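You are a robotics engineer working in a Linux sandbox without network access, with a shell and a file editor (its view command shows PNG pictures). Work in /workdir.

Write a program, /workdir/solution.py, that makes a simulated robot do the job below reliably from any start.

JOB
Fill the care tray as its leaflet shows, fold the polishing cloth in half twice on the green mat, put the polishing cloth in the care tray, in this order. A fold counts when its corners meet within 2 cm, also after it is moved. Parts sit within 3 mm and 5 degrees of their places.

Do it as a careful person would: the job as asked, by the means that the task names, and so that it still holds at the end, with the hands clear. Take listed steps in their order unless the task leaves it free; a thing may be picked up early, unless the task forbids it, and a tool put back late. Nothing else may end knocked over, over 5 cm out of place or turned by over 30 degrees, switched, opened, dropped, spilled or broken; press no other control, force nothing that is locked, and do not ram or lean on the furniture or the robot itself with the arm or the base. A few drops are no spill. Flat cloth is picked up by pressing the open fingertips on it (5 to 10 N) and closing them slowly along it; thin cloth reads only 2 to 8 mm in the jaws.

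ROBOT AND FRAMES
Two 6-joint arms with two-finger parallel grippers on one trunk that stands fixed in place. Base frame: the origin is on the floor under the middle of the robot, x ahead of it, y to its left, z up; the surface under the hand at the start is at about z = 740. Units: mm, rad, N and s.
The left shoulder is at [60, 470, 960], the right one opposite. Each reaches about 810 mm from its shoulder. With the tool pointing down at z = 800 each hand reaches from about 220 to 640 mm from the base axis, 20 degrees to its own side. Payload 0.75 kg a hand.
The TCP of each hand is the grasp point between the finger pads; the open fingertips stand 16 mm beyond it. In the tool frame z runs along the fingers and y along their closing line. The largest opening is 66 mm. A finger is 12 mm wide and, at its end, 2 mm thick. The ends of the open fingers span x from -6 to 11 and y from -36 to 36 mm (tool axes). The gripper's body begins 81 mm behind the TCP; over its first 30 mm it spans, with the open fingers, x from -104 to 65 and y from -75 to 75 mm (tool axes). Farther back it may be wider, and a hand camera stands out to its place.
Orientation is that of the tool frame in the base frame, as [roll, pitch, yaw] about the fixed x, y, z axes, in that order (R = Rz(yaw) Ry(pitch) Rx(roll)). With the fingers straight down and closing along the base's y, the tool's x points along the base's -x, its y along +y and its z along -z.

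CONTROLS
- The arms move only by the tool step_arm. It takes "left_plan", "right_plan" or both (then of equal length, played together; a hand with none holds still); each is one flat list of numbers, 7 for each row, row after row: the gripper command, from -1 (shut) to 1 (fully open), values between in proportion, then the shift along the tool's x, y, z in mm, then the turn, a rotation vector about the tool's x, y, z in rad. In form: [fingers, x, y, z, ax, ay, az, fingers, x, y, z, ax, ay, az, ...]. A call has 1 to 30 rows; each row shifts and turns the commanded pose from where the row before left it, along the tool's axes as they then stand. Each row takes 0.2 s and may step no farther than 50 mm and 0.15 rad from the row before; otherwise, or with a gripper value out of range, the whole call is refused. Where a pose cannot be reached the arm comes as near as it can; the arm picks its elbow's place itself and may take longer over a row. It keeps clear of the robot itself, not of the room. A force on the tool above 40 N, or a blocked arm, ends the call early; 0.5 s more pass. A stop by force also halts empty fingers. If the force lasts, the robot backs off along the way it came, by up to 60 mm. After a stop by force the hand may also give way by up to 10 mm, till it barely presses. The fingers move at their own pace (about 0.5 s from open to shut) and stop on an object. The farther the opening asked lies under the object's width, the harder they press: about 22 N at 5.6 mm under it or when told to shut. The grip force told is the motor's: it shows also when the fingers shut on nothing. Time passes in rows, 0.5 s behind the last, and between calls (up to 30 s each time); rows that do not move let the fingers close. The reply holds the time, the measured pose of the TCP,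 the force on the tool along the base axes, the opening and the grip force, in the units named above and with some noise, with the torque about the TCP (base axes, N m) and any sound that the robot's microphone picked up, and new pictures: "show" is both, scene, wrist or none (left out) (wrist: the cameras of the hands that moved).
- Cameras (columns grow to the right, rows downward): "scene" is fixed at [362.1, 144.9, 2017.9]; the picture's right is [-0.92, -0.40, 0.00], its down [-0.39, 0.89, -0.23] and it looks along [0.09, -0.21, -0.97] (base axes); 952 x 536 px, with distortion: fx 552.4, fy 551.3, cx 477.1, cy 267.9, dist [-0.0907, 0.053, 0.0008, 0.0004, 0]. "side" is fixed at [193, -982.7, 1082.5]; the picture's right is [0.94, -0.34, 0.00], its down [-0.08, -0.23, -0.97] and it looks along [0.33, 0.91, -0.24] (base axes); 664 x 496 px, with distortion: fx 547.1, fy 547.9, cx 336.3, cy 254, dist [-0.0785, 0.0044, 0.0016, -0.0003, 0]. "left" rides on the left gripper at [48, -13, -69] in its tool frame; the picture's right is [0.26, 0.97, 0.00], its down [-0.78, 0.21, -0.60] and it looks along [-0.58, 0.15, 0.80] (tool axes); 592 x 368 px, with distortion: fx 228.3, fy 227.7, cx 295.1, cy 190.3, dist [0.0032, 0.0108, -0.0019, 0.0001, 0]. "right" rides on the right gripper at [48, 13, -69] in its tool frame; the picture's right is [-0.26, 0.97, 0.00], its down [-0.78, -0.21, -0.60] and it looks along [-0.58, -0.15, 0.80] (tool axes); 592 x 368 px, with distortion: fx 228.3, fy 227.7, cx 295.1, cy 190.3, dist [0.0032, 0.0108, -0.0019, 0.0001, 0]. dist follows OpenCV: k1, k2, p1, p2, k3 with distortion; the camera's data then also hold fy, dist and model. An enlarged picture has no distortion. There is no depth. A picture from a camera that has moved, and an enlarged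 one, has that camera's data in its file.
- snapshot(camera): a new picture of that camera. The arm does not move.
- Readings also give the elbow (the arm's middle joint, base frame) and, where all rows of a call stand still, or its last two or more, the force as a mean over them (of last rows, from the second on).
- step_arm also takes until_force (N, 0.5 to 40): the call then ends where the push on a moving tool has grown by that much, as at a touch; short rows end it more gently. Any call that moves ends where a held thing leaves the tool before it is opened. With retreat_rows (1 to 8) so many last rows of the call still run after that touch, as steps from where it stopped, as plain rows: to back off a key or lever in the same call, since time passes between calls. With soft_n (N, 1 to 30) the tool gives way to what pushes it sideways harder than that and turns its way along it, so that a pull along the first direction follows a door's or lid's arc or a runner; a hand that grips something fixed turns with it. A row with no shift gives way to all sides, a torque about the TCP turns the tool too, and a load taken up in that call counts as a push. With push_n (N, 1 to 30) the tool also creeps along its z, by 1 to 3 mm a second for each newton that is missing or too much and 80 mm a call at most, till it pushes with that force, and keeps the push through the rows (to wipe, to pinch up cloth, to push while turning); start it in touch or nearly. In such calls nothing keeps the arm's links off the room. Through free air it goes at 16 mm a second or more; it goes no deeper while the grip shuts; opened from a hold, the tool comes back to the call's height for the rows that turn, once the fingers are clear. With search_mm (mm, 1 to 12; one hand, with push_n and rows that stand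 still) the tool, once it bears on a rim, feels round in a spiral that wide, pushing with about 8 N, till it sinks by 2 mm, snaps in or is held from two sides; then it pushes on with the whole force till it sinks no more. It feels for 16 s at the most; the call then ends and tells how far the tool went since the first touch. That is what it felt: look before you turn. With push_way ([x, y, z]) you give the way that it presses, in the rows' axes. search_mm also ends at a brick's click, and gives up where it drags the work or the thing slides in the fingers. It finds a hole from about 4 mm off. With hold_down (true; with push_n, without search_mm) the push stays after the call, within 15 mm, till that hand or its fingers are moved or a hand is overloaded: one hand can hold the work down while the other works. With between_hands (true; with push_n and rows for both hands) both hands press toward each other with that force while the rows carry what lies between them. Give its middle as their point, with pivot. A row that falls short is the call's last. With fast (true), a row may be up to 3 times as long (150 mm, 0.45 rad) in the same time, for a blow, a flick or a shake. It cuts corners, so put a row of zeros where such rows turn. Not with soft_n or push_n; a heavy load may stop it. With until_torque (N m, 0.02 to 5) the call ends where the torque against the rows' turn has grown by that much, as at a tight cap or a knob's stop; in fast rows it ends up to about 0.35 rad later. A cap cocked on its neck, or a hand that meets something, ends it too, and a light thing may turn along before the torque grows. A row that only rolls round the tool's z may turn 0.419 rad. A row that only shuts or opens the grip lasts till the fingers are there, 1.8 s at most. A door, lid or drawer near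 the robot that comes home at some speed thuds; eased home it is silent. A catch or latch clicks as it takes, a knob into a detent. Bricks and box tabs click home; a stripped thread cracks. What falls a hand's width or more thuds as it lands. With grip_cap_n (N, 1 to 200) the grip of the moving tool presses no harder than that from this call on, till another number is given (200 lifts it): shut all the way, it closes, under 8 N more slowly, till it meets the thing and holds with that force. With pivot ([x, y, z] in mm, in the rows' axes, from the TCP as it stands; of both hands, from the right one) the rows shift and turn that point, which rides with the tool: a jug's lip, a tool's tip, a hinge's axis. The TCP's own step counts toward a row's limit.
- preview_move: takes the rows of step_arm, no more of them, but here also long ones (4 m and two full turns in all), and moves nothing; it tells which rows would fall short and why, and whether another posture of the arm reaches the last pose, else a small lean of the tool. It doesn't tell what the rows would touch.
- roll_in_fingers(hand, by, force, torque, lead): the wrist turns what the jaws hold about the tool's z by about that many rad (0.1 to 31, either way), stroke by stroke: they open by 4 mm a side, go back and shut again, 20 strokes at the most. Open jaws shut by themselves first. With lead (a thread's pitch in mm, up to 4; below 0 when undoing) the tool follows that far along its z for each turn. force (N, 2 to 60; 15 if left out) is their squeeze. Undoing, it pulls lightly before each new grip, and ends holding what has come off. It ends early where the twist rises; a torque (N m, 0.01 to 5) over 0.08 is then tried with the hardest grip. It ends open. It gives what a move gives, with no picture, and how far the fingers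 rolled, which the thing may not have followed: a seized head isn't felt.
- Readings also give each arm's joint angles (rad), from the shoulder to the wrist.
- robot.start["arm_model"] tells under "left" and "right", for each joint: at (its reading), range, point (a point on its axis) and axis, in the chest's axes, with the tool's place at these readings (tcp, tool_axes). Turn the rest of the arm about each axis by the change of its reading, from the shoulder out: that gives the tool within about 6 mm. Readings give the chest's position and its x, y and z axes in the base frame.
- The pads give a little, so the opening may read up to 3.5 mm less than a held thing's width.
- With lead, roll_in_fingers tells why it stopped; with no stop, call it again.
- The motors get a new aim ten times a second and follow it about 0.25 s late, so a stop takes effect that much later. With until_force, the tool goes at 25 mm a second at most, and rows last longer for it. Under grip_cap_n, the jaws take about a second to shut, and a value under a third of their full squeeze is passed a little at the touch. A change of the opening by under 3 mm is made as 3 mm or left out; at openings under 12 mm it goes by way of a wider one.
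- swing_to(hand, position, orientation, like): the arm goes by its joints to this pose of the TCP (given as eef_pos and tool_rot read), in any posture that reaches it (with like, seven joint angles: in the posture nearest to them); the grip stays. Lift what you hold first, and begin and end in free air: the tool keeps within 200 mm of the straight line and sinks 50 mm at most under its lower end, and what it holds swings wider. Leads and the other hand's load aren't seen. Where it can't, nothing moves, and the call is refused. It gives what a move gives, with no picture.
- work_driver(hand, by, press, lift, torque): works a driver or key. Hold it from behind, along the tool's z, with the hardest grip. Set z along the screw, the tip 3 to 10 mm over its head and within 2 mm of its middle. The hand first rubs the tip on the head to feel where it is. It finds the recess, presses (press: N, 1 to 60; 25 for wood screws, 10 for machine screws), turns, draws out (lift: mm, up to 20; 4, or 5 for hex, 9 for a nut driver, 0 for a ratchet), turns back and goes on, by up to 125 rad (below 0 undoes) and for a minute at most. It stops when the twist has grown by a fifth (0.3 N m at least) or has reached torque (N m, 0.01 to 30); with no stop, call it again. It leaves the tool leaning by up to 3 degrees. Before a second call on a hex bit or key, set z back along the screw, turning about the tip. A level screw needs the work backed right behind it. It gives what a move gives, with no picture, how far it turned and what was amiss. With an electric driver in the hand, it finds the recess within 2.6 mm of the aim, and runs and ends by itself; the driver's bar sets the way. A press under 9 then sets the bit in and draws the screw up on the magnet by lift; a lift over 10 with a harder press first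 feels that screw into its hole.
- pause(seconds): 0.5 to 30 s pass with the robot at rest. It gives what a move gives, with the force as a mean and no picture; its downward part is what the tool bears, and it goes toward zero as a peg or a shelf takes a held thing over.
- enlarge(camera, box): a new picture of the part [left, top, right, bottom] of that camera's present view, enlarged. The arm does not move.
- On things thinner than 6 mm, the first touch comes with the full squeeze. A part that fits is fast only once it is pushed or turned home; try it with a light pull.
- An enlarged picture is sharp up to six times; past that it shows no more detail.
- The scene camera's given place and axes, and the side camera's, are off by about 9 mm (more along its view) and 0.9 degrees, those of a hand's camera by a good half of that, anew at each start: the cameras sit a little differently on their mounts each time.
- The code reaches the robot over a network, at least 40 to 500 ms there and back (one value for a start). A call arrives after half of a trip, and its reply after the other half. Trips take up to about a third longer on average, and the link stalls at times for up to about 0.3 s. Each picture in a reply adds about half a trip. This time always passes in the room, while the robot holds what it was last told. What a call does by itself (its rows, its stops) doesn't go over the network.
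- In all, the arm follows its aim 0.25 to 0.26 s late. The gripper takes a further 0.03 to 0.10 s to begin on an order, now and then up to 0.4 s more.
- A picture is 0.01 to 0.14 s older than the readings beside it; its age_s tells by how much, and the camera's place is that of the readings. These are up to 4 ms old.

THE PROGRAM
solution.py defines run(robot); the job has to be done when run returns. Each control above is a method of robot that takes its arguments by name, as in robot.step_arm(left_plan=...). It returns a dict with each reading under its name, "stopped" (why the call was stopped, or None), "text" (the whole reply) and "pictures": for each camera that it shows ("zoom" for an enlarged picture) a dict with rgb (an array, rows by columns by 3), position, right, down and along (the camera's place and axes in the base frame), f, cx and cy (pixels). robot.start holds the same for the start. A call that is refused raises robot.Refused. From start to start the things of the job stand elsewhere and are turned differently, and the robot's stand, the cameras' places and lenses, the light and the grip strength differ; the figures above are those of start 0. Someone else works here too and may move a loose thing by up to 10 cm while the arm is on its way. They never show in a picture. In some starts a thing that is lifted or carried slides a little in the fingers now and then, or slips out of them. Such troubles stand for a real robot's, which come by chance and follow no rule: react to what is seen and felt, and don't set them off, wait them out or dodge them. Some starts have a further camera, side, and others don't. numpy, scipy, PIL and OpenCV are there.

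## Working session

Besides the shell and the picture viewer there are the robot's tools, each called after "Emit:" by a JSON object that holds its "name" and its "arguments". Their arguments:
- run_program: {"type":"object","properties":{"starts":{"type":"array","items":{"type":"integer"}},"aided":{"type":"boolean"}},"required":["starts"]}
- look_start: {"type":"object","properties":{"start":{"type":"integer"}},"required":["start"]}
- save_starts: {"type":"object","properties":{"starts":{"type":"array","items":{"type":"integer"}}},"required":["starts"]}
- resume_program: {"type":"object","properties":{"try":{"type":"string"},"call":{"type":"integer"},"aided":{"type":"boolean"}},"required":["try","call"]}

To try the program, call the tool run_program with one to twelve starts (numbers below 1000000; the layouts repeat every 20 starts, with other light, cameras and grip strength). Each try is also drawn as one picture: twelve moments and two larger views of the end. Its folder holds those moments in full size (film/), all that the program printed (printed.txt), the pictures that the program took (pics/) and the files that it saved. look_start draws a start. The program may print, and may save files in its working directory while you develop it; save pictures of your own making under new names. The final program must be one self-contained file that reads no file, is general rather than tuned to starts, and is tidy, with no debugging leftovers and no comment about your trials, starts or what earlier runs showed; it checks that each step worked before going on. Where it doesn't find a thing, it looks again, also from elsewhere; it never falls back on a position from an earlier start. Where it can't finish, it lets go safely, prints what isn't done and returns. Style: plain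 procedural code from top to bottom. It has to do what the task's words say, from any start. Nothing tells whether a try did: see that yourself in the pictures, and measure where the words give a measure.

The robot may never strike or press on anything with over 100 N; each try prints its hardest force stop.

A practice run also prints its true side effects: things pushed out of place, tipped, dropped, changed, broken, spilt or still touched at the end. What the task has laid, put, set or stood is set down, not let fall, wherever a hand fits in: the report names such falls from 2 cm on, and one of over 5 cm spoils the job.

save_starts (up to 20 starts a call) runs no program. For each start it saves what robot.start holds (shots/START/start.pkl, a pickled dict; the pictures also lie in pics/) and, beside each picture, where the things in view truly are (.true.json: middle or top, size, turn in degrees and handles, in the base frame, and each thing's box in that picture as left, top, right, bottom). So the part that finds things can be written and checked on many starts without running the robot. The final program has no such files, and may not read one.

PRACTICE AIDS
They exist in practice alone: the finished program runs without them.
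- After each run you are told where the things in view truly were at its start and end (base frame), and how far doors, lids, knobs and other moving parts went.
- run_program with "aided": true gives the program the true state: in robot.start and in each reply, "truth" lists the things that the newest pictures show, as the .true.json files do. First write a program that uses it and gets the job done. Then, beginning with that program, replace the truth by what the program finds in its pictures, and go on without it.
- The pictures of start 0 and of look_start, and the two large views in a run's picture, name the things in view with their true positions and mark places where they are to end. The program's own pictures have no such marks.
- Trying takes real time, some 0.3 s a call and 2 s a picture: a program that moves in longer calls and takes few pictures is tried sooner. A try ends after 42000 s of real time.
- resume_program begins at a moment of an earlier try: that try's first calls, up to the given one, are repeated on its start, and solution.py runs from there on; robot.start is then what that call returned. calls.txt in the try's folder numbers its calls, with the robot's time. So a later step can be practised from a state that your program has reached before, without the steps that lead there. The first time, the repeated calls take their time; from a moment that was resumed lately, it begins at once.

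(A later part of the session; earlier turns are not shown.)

```bash
cd /workdir && sed -n 208,226p s6_cloth.py; cat devhook.py; cat only.py nn.sh tt.sh; cat final.py
```

```text
    for step in range(1, len(gaps)):
        pin = fingertips(w, hand, inward)[1]
        rock(w, hand, inward, floor, [(gaps[k], climbs[k]) for k in (step - 1, step, step)], 9.0)
        note('   step', round(gaps[step]), ((fingertips(w, hand, inward) - pin) @ inward).round(1), np.diff(fingertips(w, hand, inward)[:, 2]).round(1), round(climbs[step], 1), (fingertips(w, hand, inward)[0, 2] - floor).round(1), w.reading[hand + '_force'])
        if (pin - fingertips(w, hand, inward)[1]) @ inward > 1:
            climbs -= 0.3


def scoop_pose(edge, inward, axes, layers, opening):
    """The pose in which a scoop at this point of the lowest layer's edge begins, with the inner fingertip down."""
    pin = edge + inward * (SCOOP_DEPTHS[layers] + 3.5) + UP * LAYER * layers
    return rocked(pin, inward, axes, opening, LAYER * layers - 2.5)


def scoop(w, hand, points, edge, inward, axes, layers, opening):
    """Take all layers at their edge, and lift it a little.

    The inner fingertip feels how thick they are. The outer one slides along the mat up to them.
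    Then the inner one pins them, so that they rise into a ridge, and comes off before the fingers shut on that."""


# ================================================================ development only
import pickle as _pickle, time as _time, traceback as _tb
np.set_printoptions(precision=2, suppress=True, linewidth=170)
import builtins as _b
def note(*a): _b.print(*a, file=open('notes.txt', 'a'))
class _Logger:
    def __init__(s, robot):
        s._r = robot; s.start = robot.start; s.Refused = robot.Refused; s.log = [('start', {}, s._pack(robot.start))]
    def _pack(s, r):
        d = dict(r); d['pictures'] = {}
        for c, p in (r.get('pictures') or {}).items():
            p = dict(p); p['png'] = cv2.imencode('.png', p.pop('rgb')[:, :, ::-1], [cv2.IMWRITE_PNG_COMPRESSION, 1])[1]; d['pictures'][c] = p
        return d
    def __getattr__(s, name):
        def f(**kw):
            r = getattr(s._r, name)(**kw)
            if r.get('stopped') and 'as was asked' not in r['stopped']: note('   !!', len(s.log), r['stopped'][:110])
            s.log.append((name, kw, s._pack(r))); return r
        return f
def _truth(r): return {t['name'].replace('touch up ', '').replace('filler ', '') + ('_top' if 'top' in t else ''): t for t in r.get('truth', [])}
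_run = run
def run(robot):
    if getattr(robot, 'replaying', False) is True: return _run(robot)
    lg = _Logger(robot); t = _time.process_time()
    try: _run(lg)
    except Exception: _tb.print_exc()
    finally:
        _pickle.dump(lg.log, open('log.pkl', 'wb')); print('cpu', round(_time.process_time() - t, 1))
def _save(w, name):
    d = dict(vars(w)); n = len(w.robot.log) - 1 + getattr(w, 'calls0', 0); d.pop('robot'); d.pop('reading'); d['calls0'] = n
    import gzip; _pickle.dump(d, gzip.open(f'ckpt_{name}.pkl', 'wb', 1)); note('checkpoint', name, 'after call', n)
def _load(robot, run, name):
    import glob
    import gzip; f = glob.glob(f'/workdir/runs/{run}/ckpt_{name}.pkl')[0]
    w = SimpleNamespace(**_pickle.load((gzip.open if open(f, 'rb').read(2) == b'\x1f\x8b' else open)(f, 'rb')))
    w.robot, w.reading = robot, robot.start
    for a in w.arms.values(): vars(a).setdefault('holds', None); vars(a).setdefault('held', None); vars(a).setdefault('load', 0.0); vars(a).setdefault('barred', []); vars(a).setdefault('trail', [])
    for v in w.lenses.values(): vars(v).setdefault('size', np.array(v.hidden.shape[::-1]))
    vars(w).setdefault('first_look', w.lenses['scene']); vars(w).setdefault('scooped_again', False); vars(w).setdefault('repinches', 0); vars(w).setdefault('unfoldings', 0); vars(w).setdefault('squared', False); vars(w).setdefault('casts', {}); vars(w).setdefault('misses', [])
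    return w
def _snap(w, cam='scene', around=None):
    if around is None: return call(w, 'snapshot', camera=cam)
    v = make_view(w.sidepic, cam) if cam == 'side' else w.lenses[cam]
    v.pose = v.told
    px = project(v, around); size = np.array(v.rgb.shape[1::-1]); half = size / 2 * np.clip((np.ptp(px, axis=0) / size).max(), 1 / 6, 0.9)
    mid = np.clip((px.min(0) + px.max(0)) / 2, half, size - half)
    return call(w, 'enlarge', camera=cam, box=[float(x) for x in np.r_[mid - half, mid + half]])
def _state(w, hands=HANDS):
    return ' '.join(f"{h[0]}: p{true_pose(w, h)[:3, 3].round(1)} F{np.array(w.reading[h + '_force'])} gap {w.reading[h + '_finger_gap']} {w.reading[h + '_finger_force']}" for h in hands)
def _mine(w, r, p):
    m = _truth(r).get('green mat_top'); w.true_mat = m['top'] if m else w.true_mat
    return carry(mat_pose(w), np.array(p, float) - w.true_mat + [0, 0, 2])
def _corners(w, tag=''):
    r = _snap(w, 'scene', carry(mat_pose(w), oblong((0, -100, 0), (200, 330), 2)[:, 0])); c = _truth(r).get('polishing cloth')
    if c is None: note(tag, 'cloth not seen'); return None
    C = _mine(w, r, c['own_corners']); w.hull = _mine(w, r, c['corners']); note(tag, C.round().astype(int).tolist(), 'hull', w.hull[:, :2].round().astype(int).tolist(), c['top_z'], c['lies_open']); return C
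def _side(w):
    if w.sidepic is not None: _snap(w, 'side', carry(mat_pose(w), oblong((0, -100, 50), (200, 200), 2)[:, 0]))

def _last_truth(w):
    for _, _, r in w.robot.log[::-1]:
        if r.get('pictures'): return r
def _judge(w, tag, snap=False):
    if 'truth' not in w.robot.start: return
    if snap: _snap(w, 'scene', carry(mat_pose(w), oblong((0, 0, 0), (200, 220), 2)[:, 0]))
    r = _last_truth(w); c = _truth(r).get('polishing cloth')
    if c is None: note(tag, 'cloth not seen'); return
    C = _mine(w, r, c['own_corners']); d = lambda a, b: (C[a] - C[b]).round().astype(int).tolist(); n = lambda a, b: round(float(np.linalg.norm(C[a] - C[b])))
    if tag.startswith('SHAPE'): note(tag, C.round().astype(int).tolist(), 'top', c['top_z'], c['lies_open'])
    elif tag == 'FOLD1': note(tag, 'gaps', n(0, 3), n(1, 2), d(0, 3), d(1, 2), 'top', c['top_z'])
    else: note(tag, 'worst', max(n(a, b) for a in range(4) for b in range(a)), 'from FR: NR', d(1, 2), 'NL', d(0, 2), 'FL', d(3, 2), 'top', c['top_z'])
    if tag == 'BAY': note('   hull in bay', (carry(np.linalg.inv(tray_pose(w)), _mine(w, r, c['corners']))[:, :2] - [BAY_MIDDLE, 0]).round().tolist())
def _hang(w):
    if 'truth' not in w.robot.start: return
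    r = _snap(w, 'scene', carry(mat_pose(w), oblong((0, 0, 80), (200, 220), 2)[:, 0])); c = _truth(r).get('polishing cloth')
    if c is None: return
    C = _mine(w, r, c['own_corners']); note('   hanging', (C - mat_pose(w)[:3, 3]).round().astype(int).tolist()); note('   HANG near, far', [round(true_pose(w, h)[2, 3] - C[k, 2]) for h, k in (('left', 0), ('left', 3), ('right', 1), ('right', 2))])
def _fake(w):
    w.seated = list(PARTS); w.parts = {n: hole_pose(w, n) for n in PARTS}
    for _, _, r in w.robot.log:
        m = _truth(r).get('green mat_top')
        if m: w.true_mat = m['top']

def _film(w, hand):
    if not getattr(w, 'film', False): return
    p = true_pose(w, hand)[:3, 3]; note('   film', _state(w, [hand]))
    _snap(w, 'side', np.array([p + (x, y, z) for x in (-110, 110) for y in (-60, 60) for z in (min(-90, 730 - p[2]), 50)])); _snap(w, hand); _judge(w, '   now')
def _sidepic(w):
    import json
    d = json.load(open('/workdir/runs/033_start12/pics/000_side.json')); L = _pickle.load(open('/workdir/runs/033_start12/log.pkl', 'rb'))
    p = dict(L[0][2]['pictures']['side']); p['rgb'] = cv2.imdecode(p['png'], 1); w.sidepic = p; w.film = True

def _start_no():
    import os
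    return int(os.getcwd().split('start')[-1].split('_')[0])
def _own(w):
    r = _snap(w, 'scene', carry(mat_pose(w), oblong((-60, 0, 0), (140, 200), 2)[:, 0])); c = _truth(r).get('polishing cloth')
    return _mine(w, r, c['own_corners'])

def _close0(w, hand):
    if getattr(w, 'close', False): look(w, hand, carry(true_pose(w, hand), [(x, y, 0) for x in (-25, 25) for y in (-45, 45)]))

_PEEKS = []
def _peek(w, hand, edge, inward, v):
    _PEEKS.append((edge, inward, v.pose, v.focal, v.centre, v.rgb, v.hidden, w.casts[hand])); _pickle.dump(_PEEKS, open('peeks.pkl', 'wb'))
def _shot(w, hand):
    look(w, hand, carry(true_pose(w, hand), [(x, y, z) for x in (-25, 25) for y in (-70, 70) for z in (-10, 40)]))
def _limit(w):
    T = _truth(w.robot.start); m = w.true_mat; lim = 99
    for n, t in T.items():
        if n in PARTS and t['centre'][0] < m[0] + 25 + max(0, 467 - m[0]) - 30 + t['size'][0] / 2: lim = min(lim, t['centre'][1] - t['size'][0] / 2 - 5 - (m[1] + 150))
    w.pull_limit = lim; note('pull limit', lim)

_RIDGES = []
def _ridge(w, hand):
    v = look(w, hand, carry(true_pose(w, hand), [(x, y, 0) for x in (-10, 35) for y in (-30, 30)]))
    _RIDGES.append((hand, true_pose(w, hand), v.pose, v.focal, v.centre, cv2.imencode('.png', v.rgb)[1], np.packbits(v.hidden), w.casts[hand])); _pickle.dump(_RIDGES, open('ridges.pkl', 'wb'))

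_CORN = []
def _keep_corner(w, v, corner, tag):
    r = _last_truth(w); c = _truth(r).get('polishing cloth') if r else None
    C = carry(np.linalg.inv(corner), _mine(w, r, c['own_corners'])) if c else None
    _CORN.append(dict(tag=tag, kind='y90', corner=corner, pose=v.pose, focal=v.focal, centre=v.centre, png=cv2.imencode('.png', v.rgb)[1], hidden=np.packbits(v.hidden), cast=w.casts[v.name], C=C))
    _pickle.dump(_CORN, open('corn.pkl', 'wb'))
    if c: note('   corner', C[:, :2].round().astype(int).tolist())

if '_close' not in globals(): _close = _close0

class _Hybrid:
    """Replays the logged replies of calls first+1..last, then hands over to the robot."""
    def __init__(s, robot, run, first, last):
        L = _pickle.load(open(f'/workdir/runs/{run}/log.pkl', 'rb')); s._r, s.Refused, s.log = robot, robot.Refused, robot.log
        un = lambda r: dict(r, pictures={c: dict(p, rgb=cv2.imdecode(p['png'], 1)[:, :, ::-1]) for c, p in r['pictures'].items()})
        s.todo = [(n, un(r)) for n, _, r in L[first + 1:last + 1]]; s.start = dict(un(L[first][2]), truth=L[0][2].get('truth', []))
    def __getattr__(s, name):
        def f(**kw):
            if s.todo:
                n, r = s.todo.pop(0); assert n == name, (n, name); return r
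            return getattr(s._r, name)(**kw)
        return f
def _hybrid(robot, run, step):
    import re as _re
    w = _load(robot, run, step); L = _pickle.load(open(f'/workdir/runs/{run}/log.pkl', 'rb'))
    last = min(range(w.calls0, len(L)), key=lambda k: abs(L[k][2].get('time_s', -1e9) - robot.start['time_s'])); note('hybrid', w.calls0, last)
    w.robot = _Hybrid(robot, run, w.calls0, last); w.reading = next(L[k][2] for k in range(w.calls0, 0, -1) if 'left_eef_pos' in L[k][2])
    return w

_make_view = make_view
def make_view(picture, name):
    v = _make_view(picture, name); v.rgb = np.ascontiguousarray(picture["rgb"][:, :, :3]); return v
def _stage(w, shape):
    if not (shape == 'folded twice' and w.squared): _judge(w, {'folded once': 'FOLD1', 'folded twice': 'FOLD2', 'in the tray': 'BAY'}.get(shape, 'SHAPE ' + shape))
    _save(w, shape.split()[-1] + str(w.unfoldings) + 's' * w.scooped + 'q' * w.squared)

def run(robot):
    w = begin(robot); persist(w, survey)
    find_parts(w); w.step_no = 8
    persist(w, change_cloth, fold_first, "flat", "folded once")
#!/bin/bash
# notes of the newest run (all its starts), filtered by an optional pattern
cd /workdir; n=$(ls runs | tail -1 | cut -d_ -f1); for d in runs/${2:-$n}_*; do echo "== $d"; grep -E "${1:-.}" $d/notes.txt | cut -c1-190; grep -E "Error|Stuck|Setback|not done" $d/printed.txt | cut -c1-160; done
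#!/bin/bash
# compact whole-job summary
cd /workdir; n=$(ls runs | tail -1 | cut -d_ -f1); for d in runs/${1:-$n}_*; do
echo -n "${d##*start} seat$(grep -c 'checkpoint step[2-8] ' $d/notes.txt) "
grep -E 'FOLD|swept|lifted|BAY|SETBACK|overhang|layers|limit|!! short' $d/notes.txt | sed -E 's/ top [0-9.]+//; s/from FR: //; s/swept \[ *(\S+) +(\S+) *\].*/sw\2/; s/(FOLD1) gaps ([0-9]+ [0-9]+).*/F1 \2/; s/, /,/g; s/carry: lean ([0-9]+).0 overhang/| oh/; s/lifted /l/; s/SETBACK the /!/; s/SETBACK /!/; s/worst //; s/layers.*shift (\[.*\]) apart/sh\1 ap/; s/!! [0-9]+ stopped.*limit.*/FORCE/; s/!! short.*/SHORT/; s/FOLD2/F2/; s/N[RL] |FL //g' | tr '\n' ' ' | tr -s ' '; grep -E "Error|Stopped|could not" $d/printed.txt | cut -c1-120 | tr '\n' ' '; echo; done
# build the clean program
import glob,re,py_compile,sys
src=''.join(open(f).read() for f in sorted(glob.glob('/workdir/s[0-8]_*.py')))
out=[l for l in src.split('\n') if not (re.match(r'\s*(note\(|_[a-z]\w*(\(| = ))',l) or l.endswith('# DEV'))]
src=re.sub(r'\n{4,}','\n\n\n','\n'.join(out)).rstrip()+'\n'
dst=sys.argv[1] if len(sys.argv)>1 else '/workdir/solution.py'
open(dst,'w').write(src); py_compile.compile(dst,doraise=True)
import ast,builtins
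tree=ast.parse(src); top={n.name for n in tree.body if isinstance(n,(ast.FunctionDef,ast.ClassDef))}|{x.id for n in tree.body if isinstance(n,ast.Assign) for t in n.targets for x in ast.walk(t) if isinstance(x,ast.Name)}|{(a.asname or a.name) for n in tree.body if isinstance(n,(ast.Import,ast.ImportFrom)) for a in n.names}
used={x.id for x in ast.walk(tree) if isinstance(x,ast.Name) and isinstance(x.ctx,ast.Load)}
print('unused top:',sorted(top-used-{'run'}))
for f in tree.body:
    if isinstance(f,ast.FunctionDef):
        st={x.id for x in ast.walk(f) if isinstance(x,ast.Name) and isinstance(x.ctx,ast.Store)}|{a.arg for x in ast.walk(f) if isinstance(x,ast.arguments) for a in x.args+x.kwonlyargs+[y for y in (x.vararg,x.kwarg) if y]}|{x.name for x in ast.walk(f) if isinstance(x,(ast.FunctionDef,ast.ExceptHandler)) and x is not f and x.name}
        ld={x.id for x in ast.walk(f) if isinstance(x,ast.Name) and isinstance(x.ctx,ast.Load)}
        if ld-st-top-set(dir(builtins)): print('UNDEFINED',f.name,ld-st-top-set(dir(builtins)))
        if st-ld-{'_'}: print('unused',f.name,st-ld-{'_'})
print(len(src.split('\n')),'lines; longest',max(map(len,src.split('\n'))))
```

```bash
cd /workdir && cat s1_arm.py; grep -n "repinch\|REPINCH" s?_*.py; ls runs | tail -30; ls runs/121_start541 runs/121_start547
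```

```text
# ---------------------------------------------------------------- the arms

def make_arm(start, hand):
    model = start["arm_model"][hand]
    chest = frame(start["chest position"], squared_up(np.array(start["chest axes"]).T))
    tool = chest @ frame(model["tcp"], squared_up(np.array(model["tool_axes"]).T))
    points = carry(chest, model["point"])[MOVING_JOINTS]
    return SimpleNamespace(
        at=np.array(model["at"])[MOVING_JOINTS], limits=np.array(model["range"])[MOVING_JOINTS],
        points=points, axes=unit(np.array(model["axis"])[MOVING_JOINTS] @ chest[:3, :3].T),
        tip=tool @ frame(TIP), shoulder=points[1], lead=np.zeros(6), gap=OPEN, lens=None, last_look=None,
        holds=None, held=None, load=0.0, trail=[], barred=[])


def chain(arm, joints):
    """The tip's pose at these joint angles, with each joint's point and axis."""
    pose, points, axes = np.eye(4), [], []
    for point, axis, angle in zip(arm.points, arm.axes, joints - arm.at):
        points.append(carry(pose, point))
        axes.append(pose[:3, :3] @ axis)
        rotation = turn(axis * angle)
        pose = pose @ frame(point - rotation @ point, rotation)
    return pose @ arm.tip, np.array(points), np.array(axes)


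def joint_twists(pose, points, axes):
    return np.vstack([np.cross(axes, pose[:3, 3] - points).T, axes.T])


def levers(pose, points, axes):
    """The lever of the weight about each joint, in units of 300 mm."""
    weights = np.array([points[4]] * 3 + [pose[:3, 3]] * 3)
    return (np.cross(weights - points, -UP) * axes).sum(1) / 300


def solve_joints(arm, goal, joints, true_pose=None):
    scale = np.array([1, 1, 1, 200, 200, 200.0])
    for _ in range(25):
        pose, points, axes = chain(arm, joints)
        error = difference(goal, true_pose(joints) if true_pose else pose) * scale
        if np.abs(error).max() < 0.01:
            break
        twists = joint_twists(pose, points, axes) * scale[:, None]
        step = np.linalg.solve(twists.T @ twists + 25 * np.eye(6), twists.T @ error)
        joints = joints + step * min(1, 0.4 / np.abs(step).max())
    return joints


def read_pose(w, hand):
    axes = Rotation.from_euler("xyz", w.reading[hand + "_tool_rot"]).as_matrix()
    return frame(w.reading[hand + "_eef_pos"], axes) @ frame(TIP)


def read_joints(w, hand):
    return solve_joints(w.arms[hand], read_pose(w, hand), np.array(w.reading[hand + "_joint angles"])[MOVING_JOINTS])


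def true_pose(w, hand, joints=None):
    """Where the tip really is at these readings, by the errors that the pictures have shown."""
    arm, errors = w.arms[hand], w.state[ARM[hand]]
    joints = read_joints(w, hand) if joints is None else joints
    bend = np.r_[0, errors[6:8], 0, errors[8], 0] * levers(*chain(arm, joints))
    pose = shifted(chain(arm, joints + errors[:6] + bend)[0], errors[9:12])
    return nudged(pose @ nudged(np.eye(4), errors[12:18]), errors[18:24])


def error_twists(w, hand, joints):
    """How the tip's true pose changes with each of that arm's errors."""
    pose, points, axes = chain(w.arms[hand], joints)
    twists = joint_twists(pose, points, axes)
    bends = (twists * levers(pose, points, axes))[:, [1, 2, 4]]
    return np.hstack([twists, bends, np.eye(6)[:, :3], np.kron(np.eye(2), pose[:3, :3]), np.eye(6)])


def reach_to_spare(w, hand, pose, twisted=False):
    """How far the arm is from being stretched out at this pose; -1 if its wrist could not take it.

    The forearm may roll by more than a right angle only if `twisted` allows it."""
    arm = w.arms[hand]
    if any(np.linalg.norm(difference(pose, barred) * [1, 1, 0, 250, 250, 250]) < 60 for barred in arm.barred):
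        return -1
    upper, fore, tool = np.linalg.norm(np.diff(np.vstack([arm.points[[1, 2, 4]], arm.tip[:3, 3]]), axis=0), axis=1)
    to_wrist = pose[:3, 3] - tool * pose[:3, 2] - arm.shoulder
    span, out = np.linalg.norm(to_wrist), heading(bearing(to_wrist))
    if not 190 < span < upper + fore or to_wrist @ out < 150 or to_wrist[0] + arm.shoulder[0] < TRUNK_FRONT:
        return -1
    slope = np.arcsin(to_wrist[2] / span) - np.arccos((span ** 2 + fore ** 2 - upper ** 2) / (2 * span * fore))
    forearm = out * np.cos(slope) + UP * np.sin(slope)
    hinge, bend = unit(np.cross(forearm, pose[:3, 2])), np.arccos(forearm @ pose[:3, 2])
    least_bend, least_hinge = (0.2, -0.9) if twisted else (0.3, 0)
    fits = least_bend < bend < 1.9 and hinge @ np.cross(UP, out) > least_hinge and hinge @ pose[:3, 1] > -0.88
    return upper + fore - span if fits else -1


def within_reach(w, hand, pose):
    return reach_to_spare(w, hand, pose) > 12


def call(w, control, **arguments):
    reply = getattr(w.robot, control)(**arguments)
    if "left_eef_pos" in reply:
        w.reading = reply
    return reply


def aim_of(arm, joints, lead):
    """The TCP pose to ask for so that the soft joints come to rest at these angles."""
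    return chain(arm, joints + lead - DROOP * levers(*chain(arm, joints)))[0] @ frame(-TIP)


def friction(arm, joints):
    return FRICTION + LOAD_FRICTION * np.abs(levers(*chain(arm, joints)))


def joints_for(w, hand, pose, near):
    return solve_joints(w.arms[hand], pose, near, lambda angles: true_pose(w, hand, angles))


def plan_rows(w, hand, poses, gaps, presses):
    """Rows that lead the tip through these true poses; for each, the joints' aim and their run one way.

    In free air each joint is aimed ahead by its friction. A pressing hand would only skid from that."""
    arm, joints, rows, states = w.arms[hand], read_joints(w, hand), [], []
    lead, run = arm.lead, np.zeros(6)
    aim = aim_of(arm, joints, lead)
    for pose, gap in zip(poses, gaps):
        following = joints_for(w, hand, pose, joints)
        change, band = following - joints, friction(arm, following)
        lead = lead if presses else np.clip(lead + 3 * change, -band, band)
        run = np.where(run * change < 0, change, run + change)
        step = np.linalg.inv(aim) @ aim_of(arm, following, lead)
        shift, rotation = step[:3, 3], turn_of(step[:3, :3])
        share = min(1, 49 / (np.linalg.norm(shift) + 1e-9), 0.148 / (np.linalg.norm(rotation) + 1e-9))
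        rows += [float(value) for value in (2 * gap / OPEN - 1, *(shift * share), *(rotation * share))]
        aim, joints = aim @ frame(shift * share, turn(rotation * share)), following
        states.append((joints + lead, run, float(gap)))
    return rows, states


def note_lead(w, hand, aimed, run):
    """A joint that has been running trails its aim by its friction; one that stuck, by what is read."""
    joints = read_joints(w, hand)
    band = friction(w.arms[hand], joints)
    stuck = np.clip(aimed - joints, -1.5 * band, 1.5 * band)
    w.arms[hand].lead = np.where(np.abs(run) > 0.7 * band + np.radians(0.3), np.sign(run) * band, stuck)


def check_grip(w, hand):
    arm = w.arms[hand]
    if w.reading[hand + "_finger_gap"] < 0.4 * arm.load:
        name, arm.holds, arm.load = arm.holds, None, 0.0
        if name:
            w.parts[name] = frame([*(true_pose(w, hand) @ arm.held)[:2, 3], bench_z(w)])
        raise Setback(f"the {name or 'cloth'} slipped out of the {hand} hand")


def play(w, tracks, gaps=None, **options):
    """Move through the poses of each hand's track, one a row. Returns whether a touch ended the move.

    A call that presses begins with a few still rows, in which the push builds up."""
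    count, done, presses = len(next(iter(tracks.values()))), 0, "push_n" in options
    gaps = {hand: np.broadcast_to((gaps or {}).get(hand, w.arms[hand].gap), count) for hand in tracks}
    while done < count:
        size = count - done if count - done <= 30 else min(30, (count - done + 1) // 2)
        rows = ([done] * 4 * presses + list(range(done, done + size)))[:30]
        plans = {hand: plan_rows(w, hand, [track[k] for k in rows], gaps[hand][rows], presses)
                 for hand, track in tracks.items()}
        reply = call(w, "step_arm", show="none", **{hand + "_plan": plans[hand][0] for hand in plans}, **options)
        stopped, short = reply["stopped"], re.search(r"out of reach.*?row (\d+)", reply["text"])
        row = re.search(r"row (\d+)", stopped or "") or short
        if short: note('   !! short', len(w.robot.log), reply['text'][short.start():][:140])  # DEV
        last = int(np.clip(int(row[1]) if row else len(rows), 1, len(rows))) - 1
        for hand, (_, states) in plans.items():
            aimed, run, w.arms[hand].gap = states[last]
            w.arms[hand].trail += tracks[hand][done:rows[last] + 1]
            note_lead(w, hand, aimed, run)
        for hand in tracks:
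            check_grip(w, hand)
        if stopped and "left the tool" not in stopped and not presses:
            if "until_force" in options:
                return True
            raise Setback(stopped)
        done = rows[last] + 1
        for hand in tracks if short and done == count else ():
            if np.linalg.norm((true_pose(w, hand) - tracks[hand][-1])[:3, 3]) > 15:
                w.arms[hand].barred.append(tracks[hand][-1])
                raise Setback(f"a pose was out of the {hand} hand's reach")
    return False


def glide(w, paths, stride=30.0, gaps=None, **options):
    """Go along straight pieces through each hand's list of poses, easing in and out."""
    paths = {hand: [true_pose(w, hand)] + list(poses) for hand, poses in paths.items()}
    steps = {hand: [difference(b, a) for a, b in zip(poses, poses[1:])] for hand, poses in paths.items()}
    lengths = np.max([[max(np.linalg.norm(step[:3]) / stride, np.linalg.norm(step[3:]) / 0.1, 1e-6) for step in own]
                      for own in steps.values()], axis=0)
    marks = np.r_[0, np.cumsum(lengths)]
    pace = np.ones(int(np.ceil(marks[-1])) + (2 if marks[-1] > 1.5 else 0))
    pace[[0, -1]] = 0.4
    along = np.cumsum(pace) / pace.sum() * marks[-1]
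    pieces = np.clip(np.searchsorted(marks, along) - 1, 0, len(lengths) - 1)
    shares = (along - marks[pieces]) / lengths[pieces]
    tracks = {hand: [nudged(paths[hand][k], steps[hand][k] * share) for k, share in zip(pieces, shares)]
              for hand in paths}
    return play(w, tracks, gaps, **options)


def set_gap(w, gaps, **options):
    """Take each hand's fingers through its list of openings, one a row, while the arms stand still."""
    plans = {hand + "_plan": [float(value) for gap in series for value in (2 * gap / OPEN - 1, 0, 0, 0, 0, 0, 0)]
             for hand, series in gaps.items()}
    if call(w, "step_arm", show="none", **plans, **options)["stopped"]:
        call(w, "step_arm", show="none", **{name: plan[-7:] * 3 for name, plan in plans.items()})
    for hand, series in gaps.items():
        w.arms[hand].gap, w.arms[hand].load = float(series[-1]), 0.0


def park_pose(w, hand):
    return frame(w.arms[hand].shoulder + [200, 110 * SIDE[hand], 30], hand_axes(0.0))


s0_head.py:46:REPINCHES = 3                               # how often a pinch off the middle is made anew
s3_survey.py:15:        repinches=0,
s6_cloth.py:332:    if np.abs(skews).max() > 7 and w.repinches < REPINCHES:
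s6_cloth.py:333:        w.repinches += 1
125_start595
126_start601
126_start602
126_start603
126_start604
126_start605
126_start606
126_start607
126_start608
126_start609
126_start610
126_start611
126_start612
127_start621
127_start622
128_start623
128_start624
128_start625
129_start622
129_start623
129_start624
129_start625
130_start622
130_start623
130_start624
130_start625
131_start622
131_start623
131_start624
131_start625
runs/121_start541:
calls.txt
ckpt_step1.pkl
ckpt_step10.pkl
ckpt_step11.pkl
ckpt_step12.pkl
ckpt_step13.pkl
corn.pkl
film.png
notes.txt
printed.txt
solution.py

runs/121_start547:
calls.txt
ckpt_step10.pkl
ckpt_step11.pkl
ckpt_step12.pkl
ckpt_step13.pkl
corn.pkl
film.png
notes.txt
printed.txt
solution.py
```

```bash
cd /workdir && for s in 622 623 624 625; do echo == $s; grep -vE "step |land|shut|closed|outside|plan|felt|jog|hanging" runs/131_start$s/notes.txt | cut -c1-200 | head -60; done; sed -n 226,240p s6_cloth.py; sed -n 1,30p s3_survey.py
```

```text
== 622
checkpoint step1 after call 51
   seen stand 0.72 
   seen white stick 0.8 
   seen beech stick 0.86 
   seen white pen 0.81 
   seen beech pen 0.62 
   seen oil bottle 0.73 
   seen wax brush 0.76 
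   seen polish tin 0.75 
   cloth [[-149, 109], [-117, -167], [165, -121], [137, 134]] area 775
FORCED offset left -10
   cloth [[-132, 118], [-101, -168], [147, -138], [119, 144]] area 617
   skews [13.6 -0. ] lengths [252. 250.]
   hang 249.7 [2.4, 18.2, 2.0, 33.3]
   HANG near, far [113, 145, 133, 131]
   cloth [[-165, 165], [-165, -124], [-25, -131], [-7, 155]] area 446
FOLD1 gaps 36 17 [-33, 15, 0] [1, 17, 0] top 756.0
checkpoint step9 after call 77
   cloth [[-165, 165], [-165, -124], [-25, -131], [-7, 155]] area 445
FOLD1 gaps 36 17 [-33, 15, 0] [1, 17, 0] top 756.0
EVEN left [-30.   7.  -0.] lean 0.0
   drawn [-30.   7.] [-27.9  11.6   0.4] z 2.2
   cloth [[-186, 168], [-157, -122], [-19, -106], [-43, 181]] area 421
FOLD1 gaps 15 4 [-15, -1, 0] [-3, 2, -2] top 757.0
EVEN left [-13.  -1.  -0.] lean 0.0
   drawn [-13.  -1.] [-8.3  2.2  0.2] z 2.2
   drawn [-13.  -1.] [-11.3   1.2   0.2] z 2.2
   cloth [[-203, 164], [-157, -121], [-18, -97], [-66, 188]] area 421
FOLD1 gaps 6 5 [-5, -3, 0] [-4, -2, -2] top 757.0
checkpoint step10 after call 96
   cloth [[-203, 164], [-157, -121], [-18, -97], [-66, 188]] area 421
fold 2: left lean 24 tilt 18 pull 0 length 291
   !! 111 stopped in row 7 (left hand): the held thing left the tool; the commanded pose is now the measured one
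   !! 112 stopped in row 7 (left hand): the held thing left the tool; the commanded pose is now the measured one
   !! 113 stopped in row 7 (left hand): the held thing left the tool; the commanded pose is now the measured one
   !! 114 stopped in row 7 (left hand): the held thing left the tool; the commanded pose is now the measured one
   swept [17.5 31.7] [5.2 8.2] 0.9
   lifted 2.4 32
SETBACK the left hand may hold only the upper layer 120
   cloth [[-201, 168], [-155, -118], [-18, -90], [-72, 193]] area 415
fold 2: left lean 18 tilt 18 pull 0 length 288
   !! 134 stopped in row 2 (left hand): the force on the tool passed its limit at 47 N (the readings are from after the 
   swept [11.5 26.1] [2.9 6.5] 19.6
   lifted 3.1 33
   laid [-4. -1. -1.] 3.1
   cloth [[-182, 25], [-154, -112], [-16, -80], [-41, 48]] area 210
FOLD2 worst 36 from FR: NR [-8, -13, -1] NL [-34, 4, 12] FL [-14, -14, 3] top 778.0
checkpoint step11 after call 145
== 623
checkpoint step1 after call 51
   seen stand 0.81 
   seen white stick 0.9 
   seen beech stick 0.89 
   seen white pen 0.76 
   seen beech pen 0.59 
   seen oil bottle 0.8 
   seen wax brush 0.8 
   seen polish tin 0.83 
   cloth [[-129, 151], [-138, -126], [147, -123], [158, 132]] area 773
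   weak 2.6 7.6
FORCED offset right -10
   weak 2.3 14.3
   cloth [[-112, 159], [-119, -128], [131, -135], [138, 147]] area 621
   skews [ 0.4 13.8] lengths [249. 249.]
   hang 245.3 [2.3, 25.8, 2.0, 30.2]
   HANG near, far [133, 128, 120, 148]
   cloth [[-163, 163], [-158, -122], [-1, -112], [-20, 175]] area 441
FOLD1 gaps 16 33 [-2, -16, 0] [-29, -15, 0] top 756.0
checkpoint step9 after call 79
   cloth [[-163, 163], [-158, -122], [-1, -112], [-20, 175]] area 440
FOLD1 gaps 16 33 [-2, -16, 0] [-29, -15, 0] top 756.0
EVEN right [-27.  -7.   0.] lean 0.0
   drawn [-27.  -7.] [-19.1  -8.7  -0.5] z 2.0
   drawn [-27.  -7.] [-23.4  -9.3  -0.6] z 2.0
   cloth [[-158, 163], [-179, -122], [-37, -135], [-14, 152]] area 420
FOLD1 gaps 6 15 [-4, -4, -1] [-15, -2, 0] top 757.0
EVEN right [-13.  -0.   0.] lean 0.0
   drawn [-13.  -0.] [-5.4 -1.4  0.1] z 1.4
   drawn [-13.  -0.] [-12.3  -1.7  -0. ] z 1.4
   cloth [[-159, 163], [-198, -119], [-60, -142], [-15, 144]] area 419
FOLD1 gaps 5 3 [-4, 2, -1] [0, 2, -2] top 754.0
checkpoint step10 after call 99
   cloth [[-159, 163], [-198, -119], [-60, -142], [-15, 144]] area 419
fold 2: left lean 0 tilt 12 pull 0 length 290
   swept [24.2 38. ] [0.9 4.6] 12.8
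   weak 6.7 7.9
   lifted 4.1 33
   laid [ 3. -4.  6.] 3.8
   cloth [[-177, 20], [-198, -119], [-58, -142], [-35, -2]] area 208
FOLD2 worst 11 from FR: NR [-1, 2, -2] NL [-1, 4, 9] FL [0, -2, 4] top 761.0
checkpoint step11 after call 123
== 624
checkpoint step1 after call 51
   seen stand 0.76 
   seen white stick 0.88 
   seen beech stick 0.76 
   seen white pen 0.86 
   seen beech pen 0.79 
   seen oil bottle 0.8 
   seen wax brush 0.75 
   seen polish tin 0.7 
   cloth [[-138, 130], [-135, -145], [151, -129], [151, 126]] area 773
FORCED offset left 12
   !! 61 stopped in row 12 (left hand): the held thing left the tool; the commanded pose is now the measured one
   weak 2.1 12.0
   weak 2.4 9.2
   cloth [[-124, 140], [-117, -148], [131, -145], [120, 120]] area 589
   skews [-19.7   0.5] lengths [243. 249.]
   hang 239.0 [2.1, 30.8, 2.1, 26.9]
   HANG near, far [144, 119, 134, 131]
   cloth [[-148, 125], [-161, -160], [-18, -167], [-7, 119]] area 418
FOLD1 gaps 44 15 [41, -15, 0] [2, -15, -1] top 759.0
checkpoint step9 after call 80
   cloth [[-149, 125], [-161, -160], [-18, -167], [-7, 119]] area 418
FOLD1 gaps 44 15 [41, -15, 0] [2, -15, -1] top 759.0
EVEN left [37. -9.  0.] lean 0.0
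   drawn [37. -9.] [ 38.6 -13.1  -0.6] z 3.8
   cloth [[-139, 128], [-162, -157], [-20, -168], [0, 116]] area 415
FOLD1 gaps 4 6 [3, -3, -1] [2, -6, -1] top 751.0
checkpoint step10 after call 90
   cloth [[-139, 127], [-162, -157], [-20, -168], [0, 116]] area 415
fold 2: left lean 0 tilt 24 pull 60 length 288
   swept [23.5 37.8] [1.5 5.2] 13.7
   lifted 4.2 33
   cloth [[-153, 20], [-160, -103], [-18, -113], [-9, 20]] area 186
   pulled [ 2. 55.  0.] yaw -93.8 taut 259.4
FOLD1 gaps 3 6 [2, 0, -2] [2, -6, -1] top 778.0
   laid [ 0.  1. -0.] 4.2
   cloth [[-152, 40], [-160, -100], [-18, -111], [-8, 31]] area 210
FOLD2 worst 15 from FR: NR [2, -6, -1] NL [-6, 2, 9] FL [-8, -5, 10] top 760.0
checkpoint step11 after call 115
== 625
checkpoint step1 after call 51
   seen stand 0.79 
   seen white stick 0.91 
   seen beech stick 0.88 
   seen white pen 0.87 
   seen beech pen 0.79 
   seen oil bottle 0.74 
   seen wax brush 0.76 
   seen polish tin 0.66 
   cloth [[-138, 146], [-142, -129], [145, -120], [151, 134]] area 772
   weak 2.6 7.0
FORCED offset right 12
   weak 2.2 5.9
   cloth [[-126, 151], [-108, -136], [132, -102], [126, 146]] area 568
   skews [-2.6 -1.8] lengths [252. 240.]
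   hang 237.4 [1.9, 27.9, 1.9, 28.7]
   HANG near, far [134, 133, 130, 116]
   cloth [[-116, 159], [-107, -124], [17, -130], [23, 164]] area 417
FOLD1 gaps 7 13 [-1, 7, -2] [7, 11, -2] top 756.0
checkpoint step9 after call 79
   cloth [[-116, 159], [-107, -124], [17, -130], [23, 164]] area 417
FOLD1 gaps 7 13 [-1, 7, -2] [7, 11, -2] top 756.0
EVEN right [6. 6. 0.] lean 0.0
   drawn [6. 6.] [ 6.3  7.1 -0.1] z 3.4
   cloth [[-116, 160], [-107, -122], [25, -122], [23, 164]] area 413
FOLD1 gaps 7 3 [-1, 7, -2] [-1, 2, -2] top 755.0
checkpoint step10 after call 89
   cloth [[-116, 160], [-107, -123], [25, -123], [23, 164]] area 413
fold 2: left lean 0 tilt 18 pull 30 length 288
   swept [17.  30.6] [1.4 5.1] 15.7
   lifted 3.3 33
SETBACK the left hand may hold only the upper layer 110
   cloth [[-114, 161], [-109, -122], [25, -122], [15, 168]] area 410
fold 2: left lean 0 tilt 18 pull 30 length 283
   swept [17.7 31.4] [1.4 5. ] 18.2
   lifted 2.6 33
   cloth [[-124, 32], [-114, -100], [23, -96], [20, 31]] area 188
   pulled [-4. 24.  0.] yaw -87.9 taut 259.5
FOLD1 gaps 18 2 [-6, 6, -16] [0, 1, -2] top 793.0
   laid [ 1. -1.  1.] 2.6
   cloth [[-124, 42], [-115, -98], [23, -94], [20, 49]] area 210
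FOLD2 worst 13 from FR: NR [0, 1, -2] NL [-1, 8, 9] FL [0, 4, 3] top 761.0
checkpoint step11 after call 142
    Then the inner one pins them, so that they rise into a ridge, and comes off before the fingers shut on that."""
    hover(w, hand, scoop_pose(edge, inward, axes, layers, opening), opening)
    check_unmoved(w, points)
    land(w, hand, scoop_pose(edge, inward, axes, layers, opening))
    _where = lambda tag: note('  ', tag, ((fingertips(w, hand, inward) - edge) @ inward).round(1), (fingertips(w, hand, inward)[:, 2] - bench_z(w) - MAT_TOP).round(1), w.reading[hand + '_force'][2]) or _close(w, hand)
    set_gap(w, {hand: [opening] * 5}, **pressing(w, hand, 3.5))
    _where('felt')
    top, thick, depth = fingertips(w, hand, inward)[1, 2], LAYER * layers, SCOOP_DEPTHS[layers]
    floor = rock(w, hand, inward, top - thick, [(gap, TIP_CLEAR) for gap in [*closing(opening, depth), depth]], 3.5)
    thick = (thick + np.clip(top - floor, 0.5 * thick, 1.6 * thick)) / 2
    _where(f'jog {top - floor:.1f}')
    lack = np.clip(depth - (fingertips(w, hand, inward)[1] - edge) @ inward, -5, 4)
    sweep(w, hand, inward, floor, thick, depth, lack if layers == 4 and abs(lack) > 1.5 else 0)
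    _where('swept')
    thinnest, push = {2: (1.2, 2.5), 4: (3.25, 1.0)}[layers]
# ---------------------------------------------------------------- finding the bench

def begin(robot):
    """Everything that the program knows: the arms, the cameras, and the unknowns with their spread."""
    start = robot.start
    w = SimpleNamespace(
        robot=robot, reading=start, arms={hand: make_arm(start, hand) for hand in HANDS},
        lenses={name: make_view(start["pictures"][name], name) for name in ("scene",) + HANDS},
        casts={},                   # each camera's colour of the mat
        first_look=None,            # the scene before anything was moved
        state=np.zeros(UNKNOWNS),
        parts={},                   # the pose of each thing that is not in a hand
        seated=[],                  # the parts that sit in their holes
        misses=[],                  # where a hand has gone for a part in vain
        repinches=0,
        scooped_again=False,
        lower_edge=np.zeros(3),     # a point of the edge onto which the second fold was laid,
        lower_corner=np.zeros(3),   # the far end of that edge,
        leftward=np.zeros(3),       # the way across the cloth from there,
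        overhang=0.0)               # and how far the upper layers jut out over that edge
    joint_spread = np.radians([1.2, 1.0, 1.0, 2.0, 2.0, 2.0, 0.4, 0.4, 0.4])
    arm_spread = np.r_[joint_spread, [1.5] * 6, np.radians([0.5] * 3), SLACK_SPREAD]
    w.spread = np.diag(np.r_[40, 40, 2, 0.1, 40, 40, 0.1, [8] * 3, np.radians([0.8] * 3), arm_spread, arm_spread] ** 2)
    w.state[2] = BENCH_Z
    for hand in HANDS:
        w.arms[hand].lens = np.linalg.inv(read_pose(w, hand)) @ w.lenses[hand].told
    return w


def ground_grid(middle, half, step, height):
```

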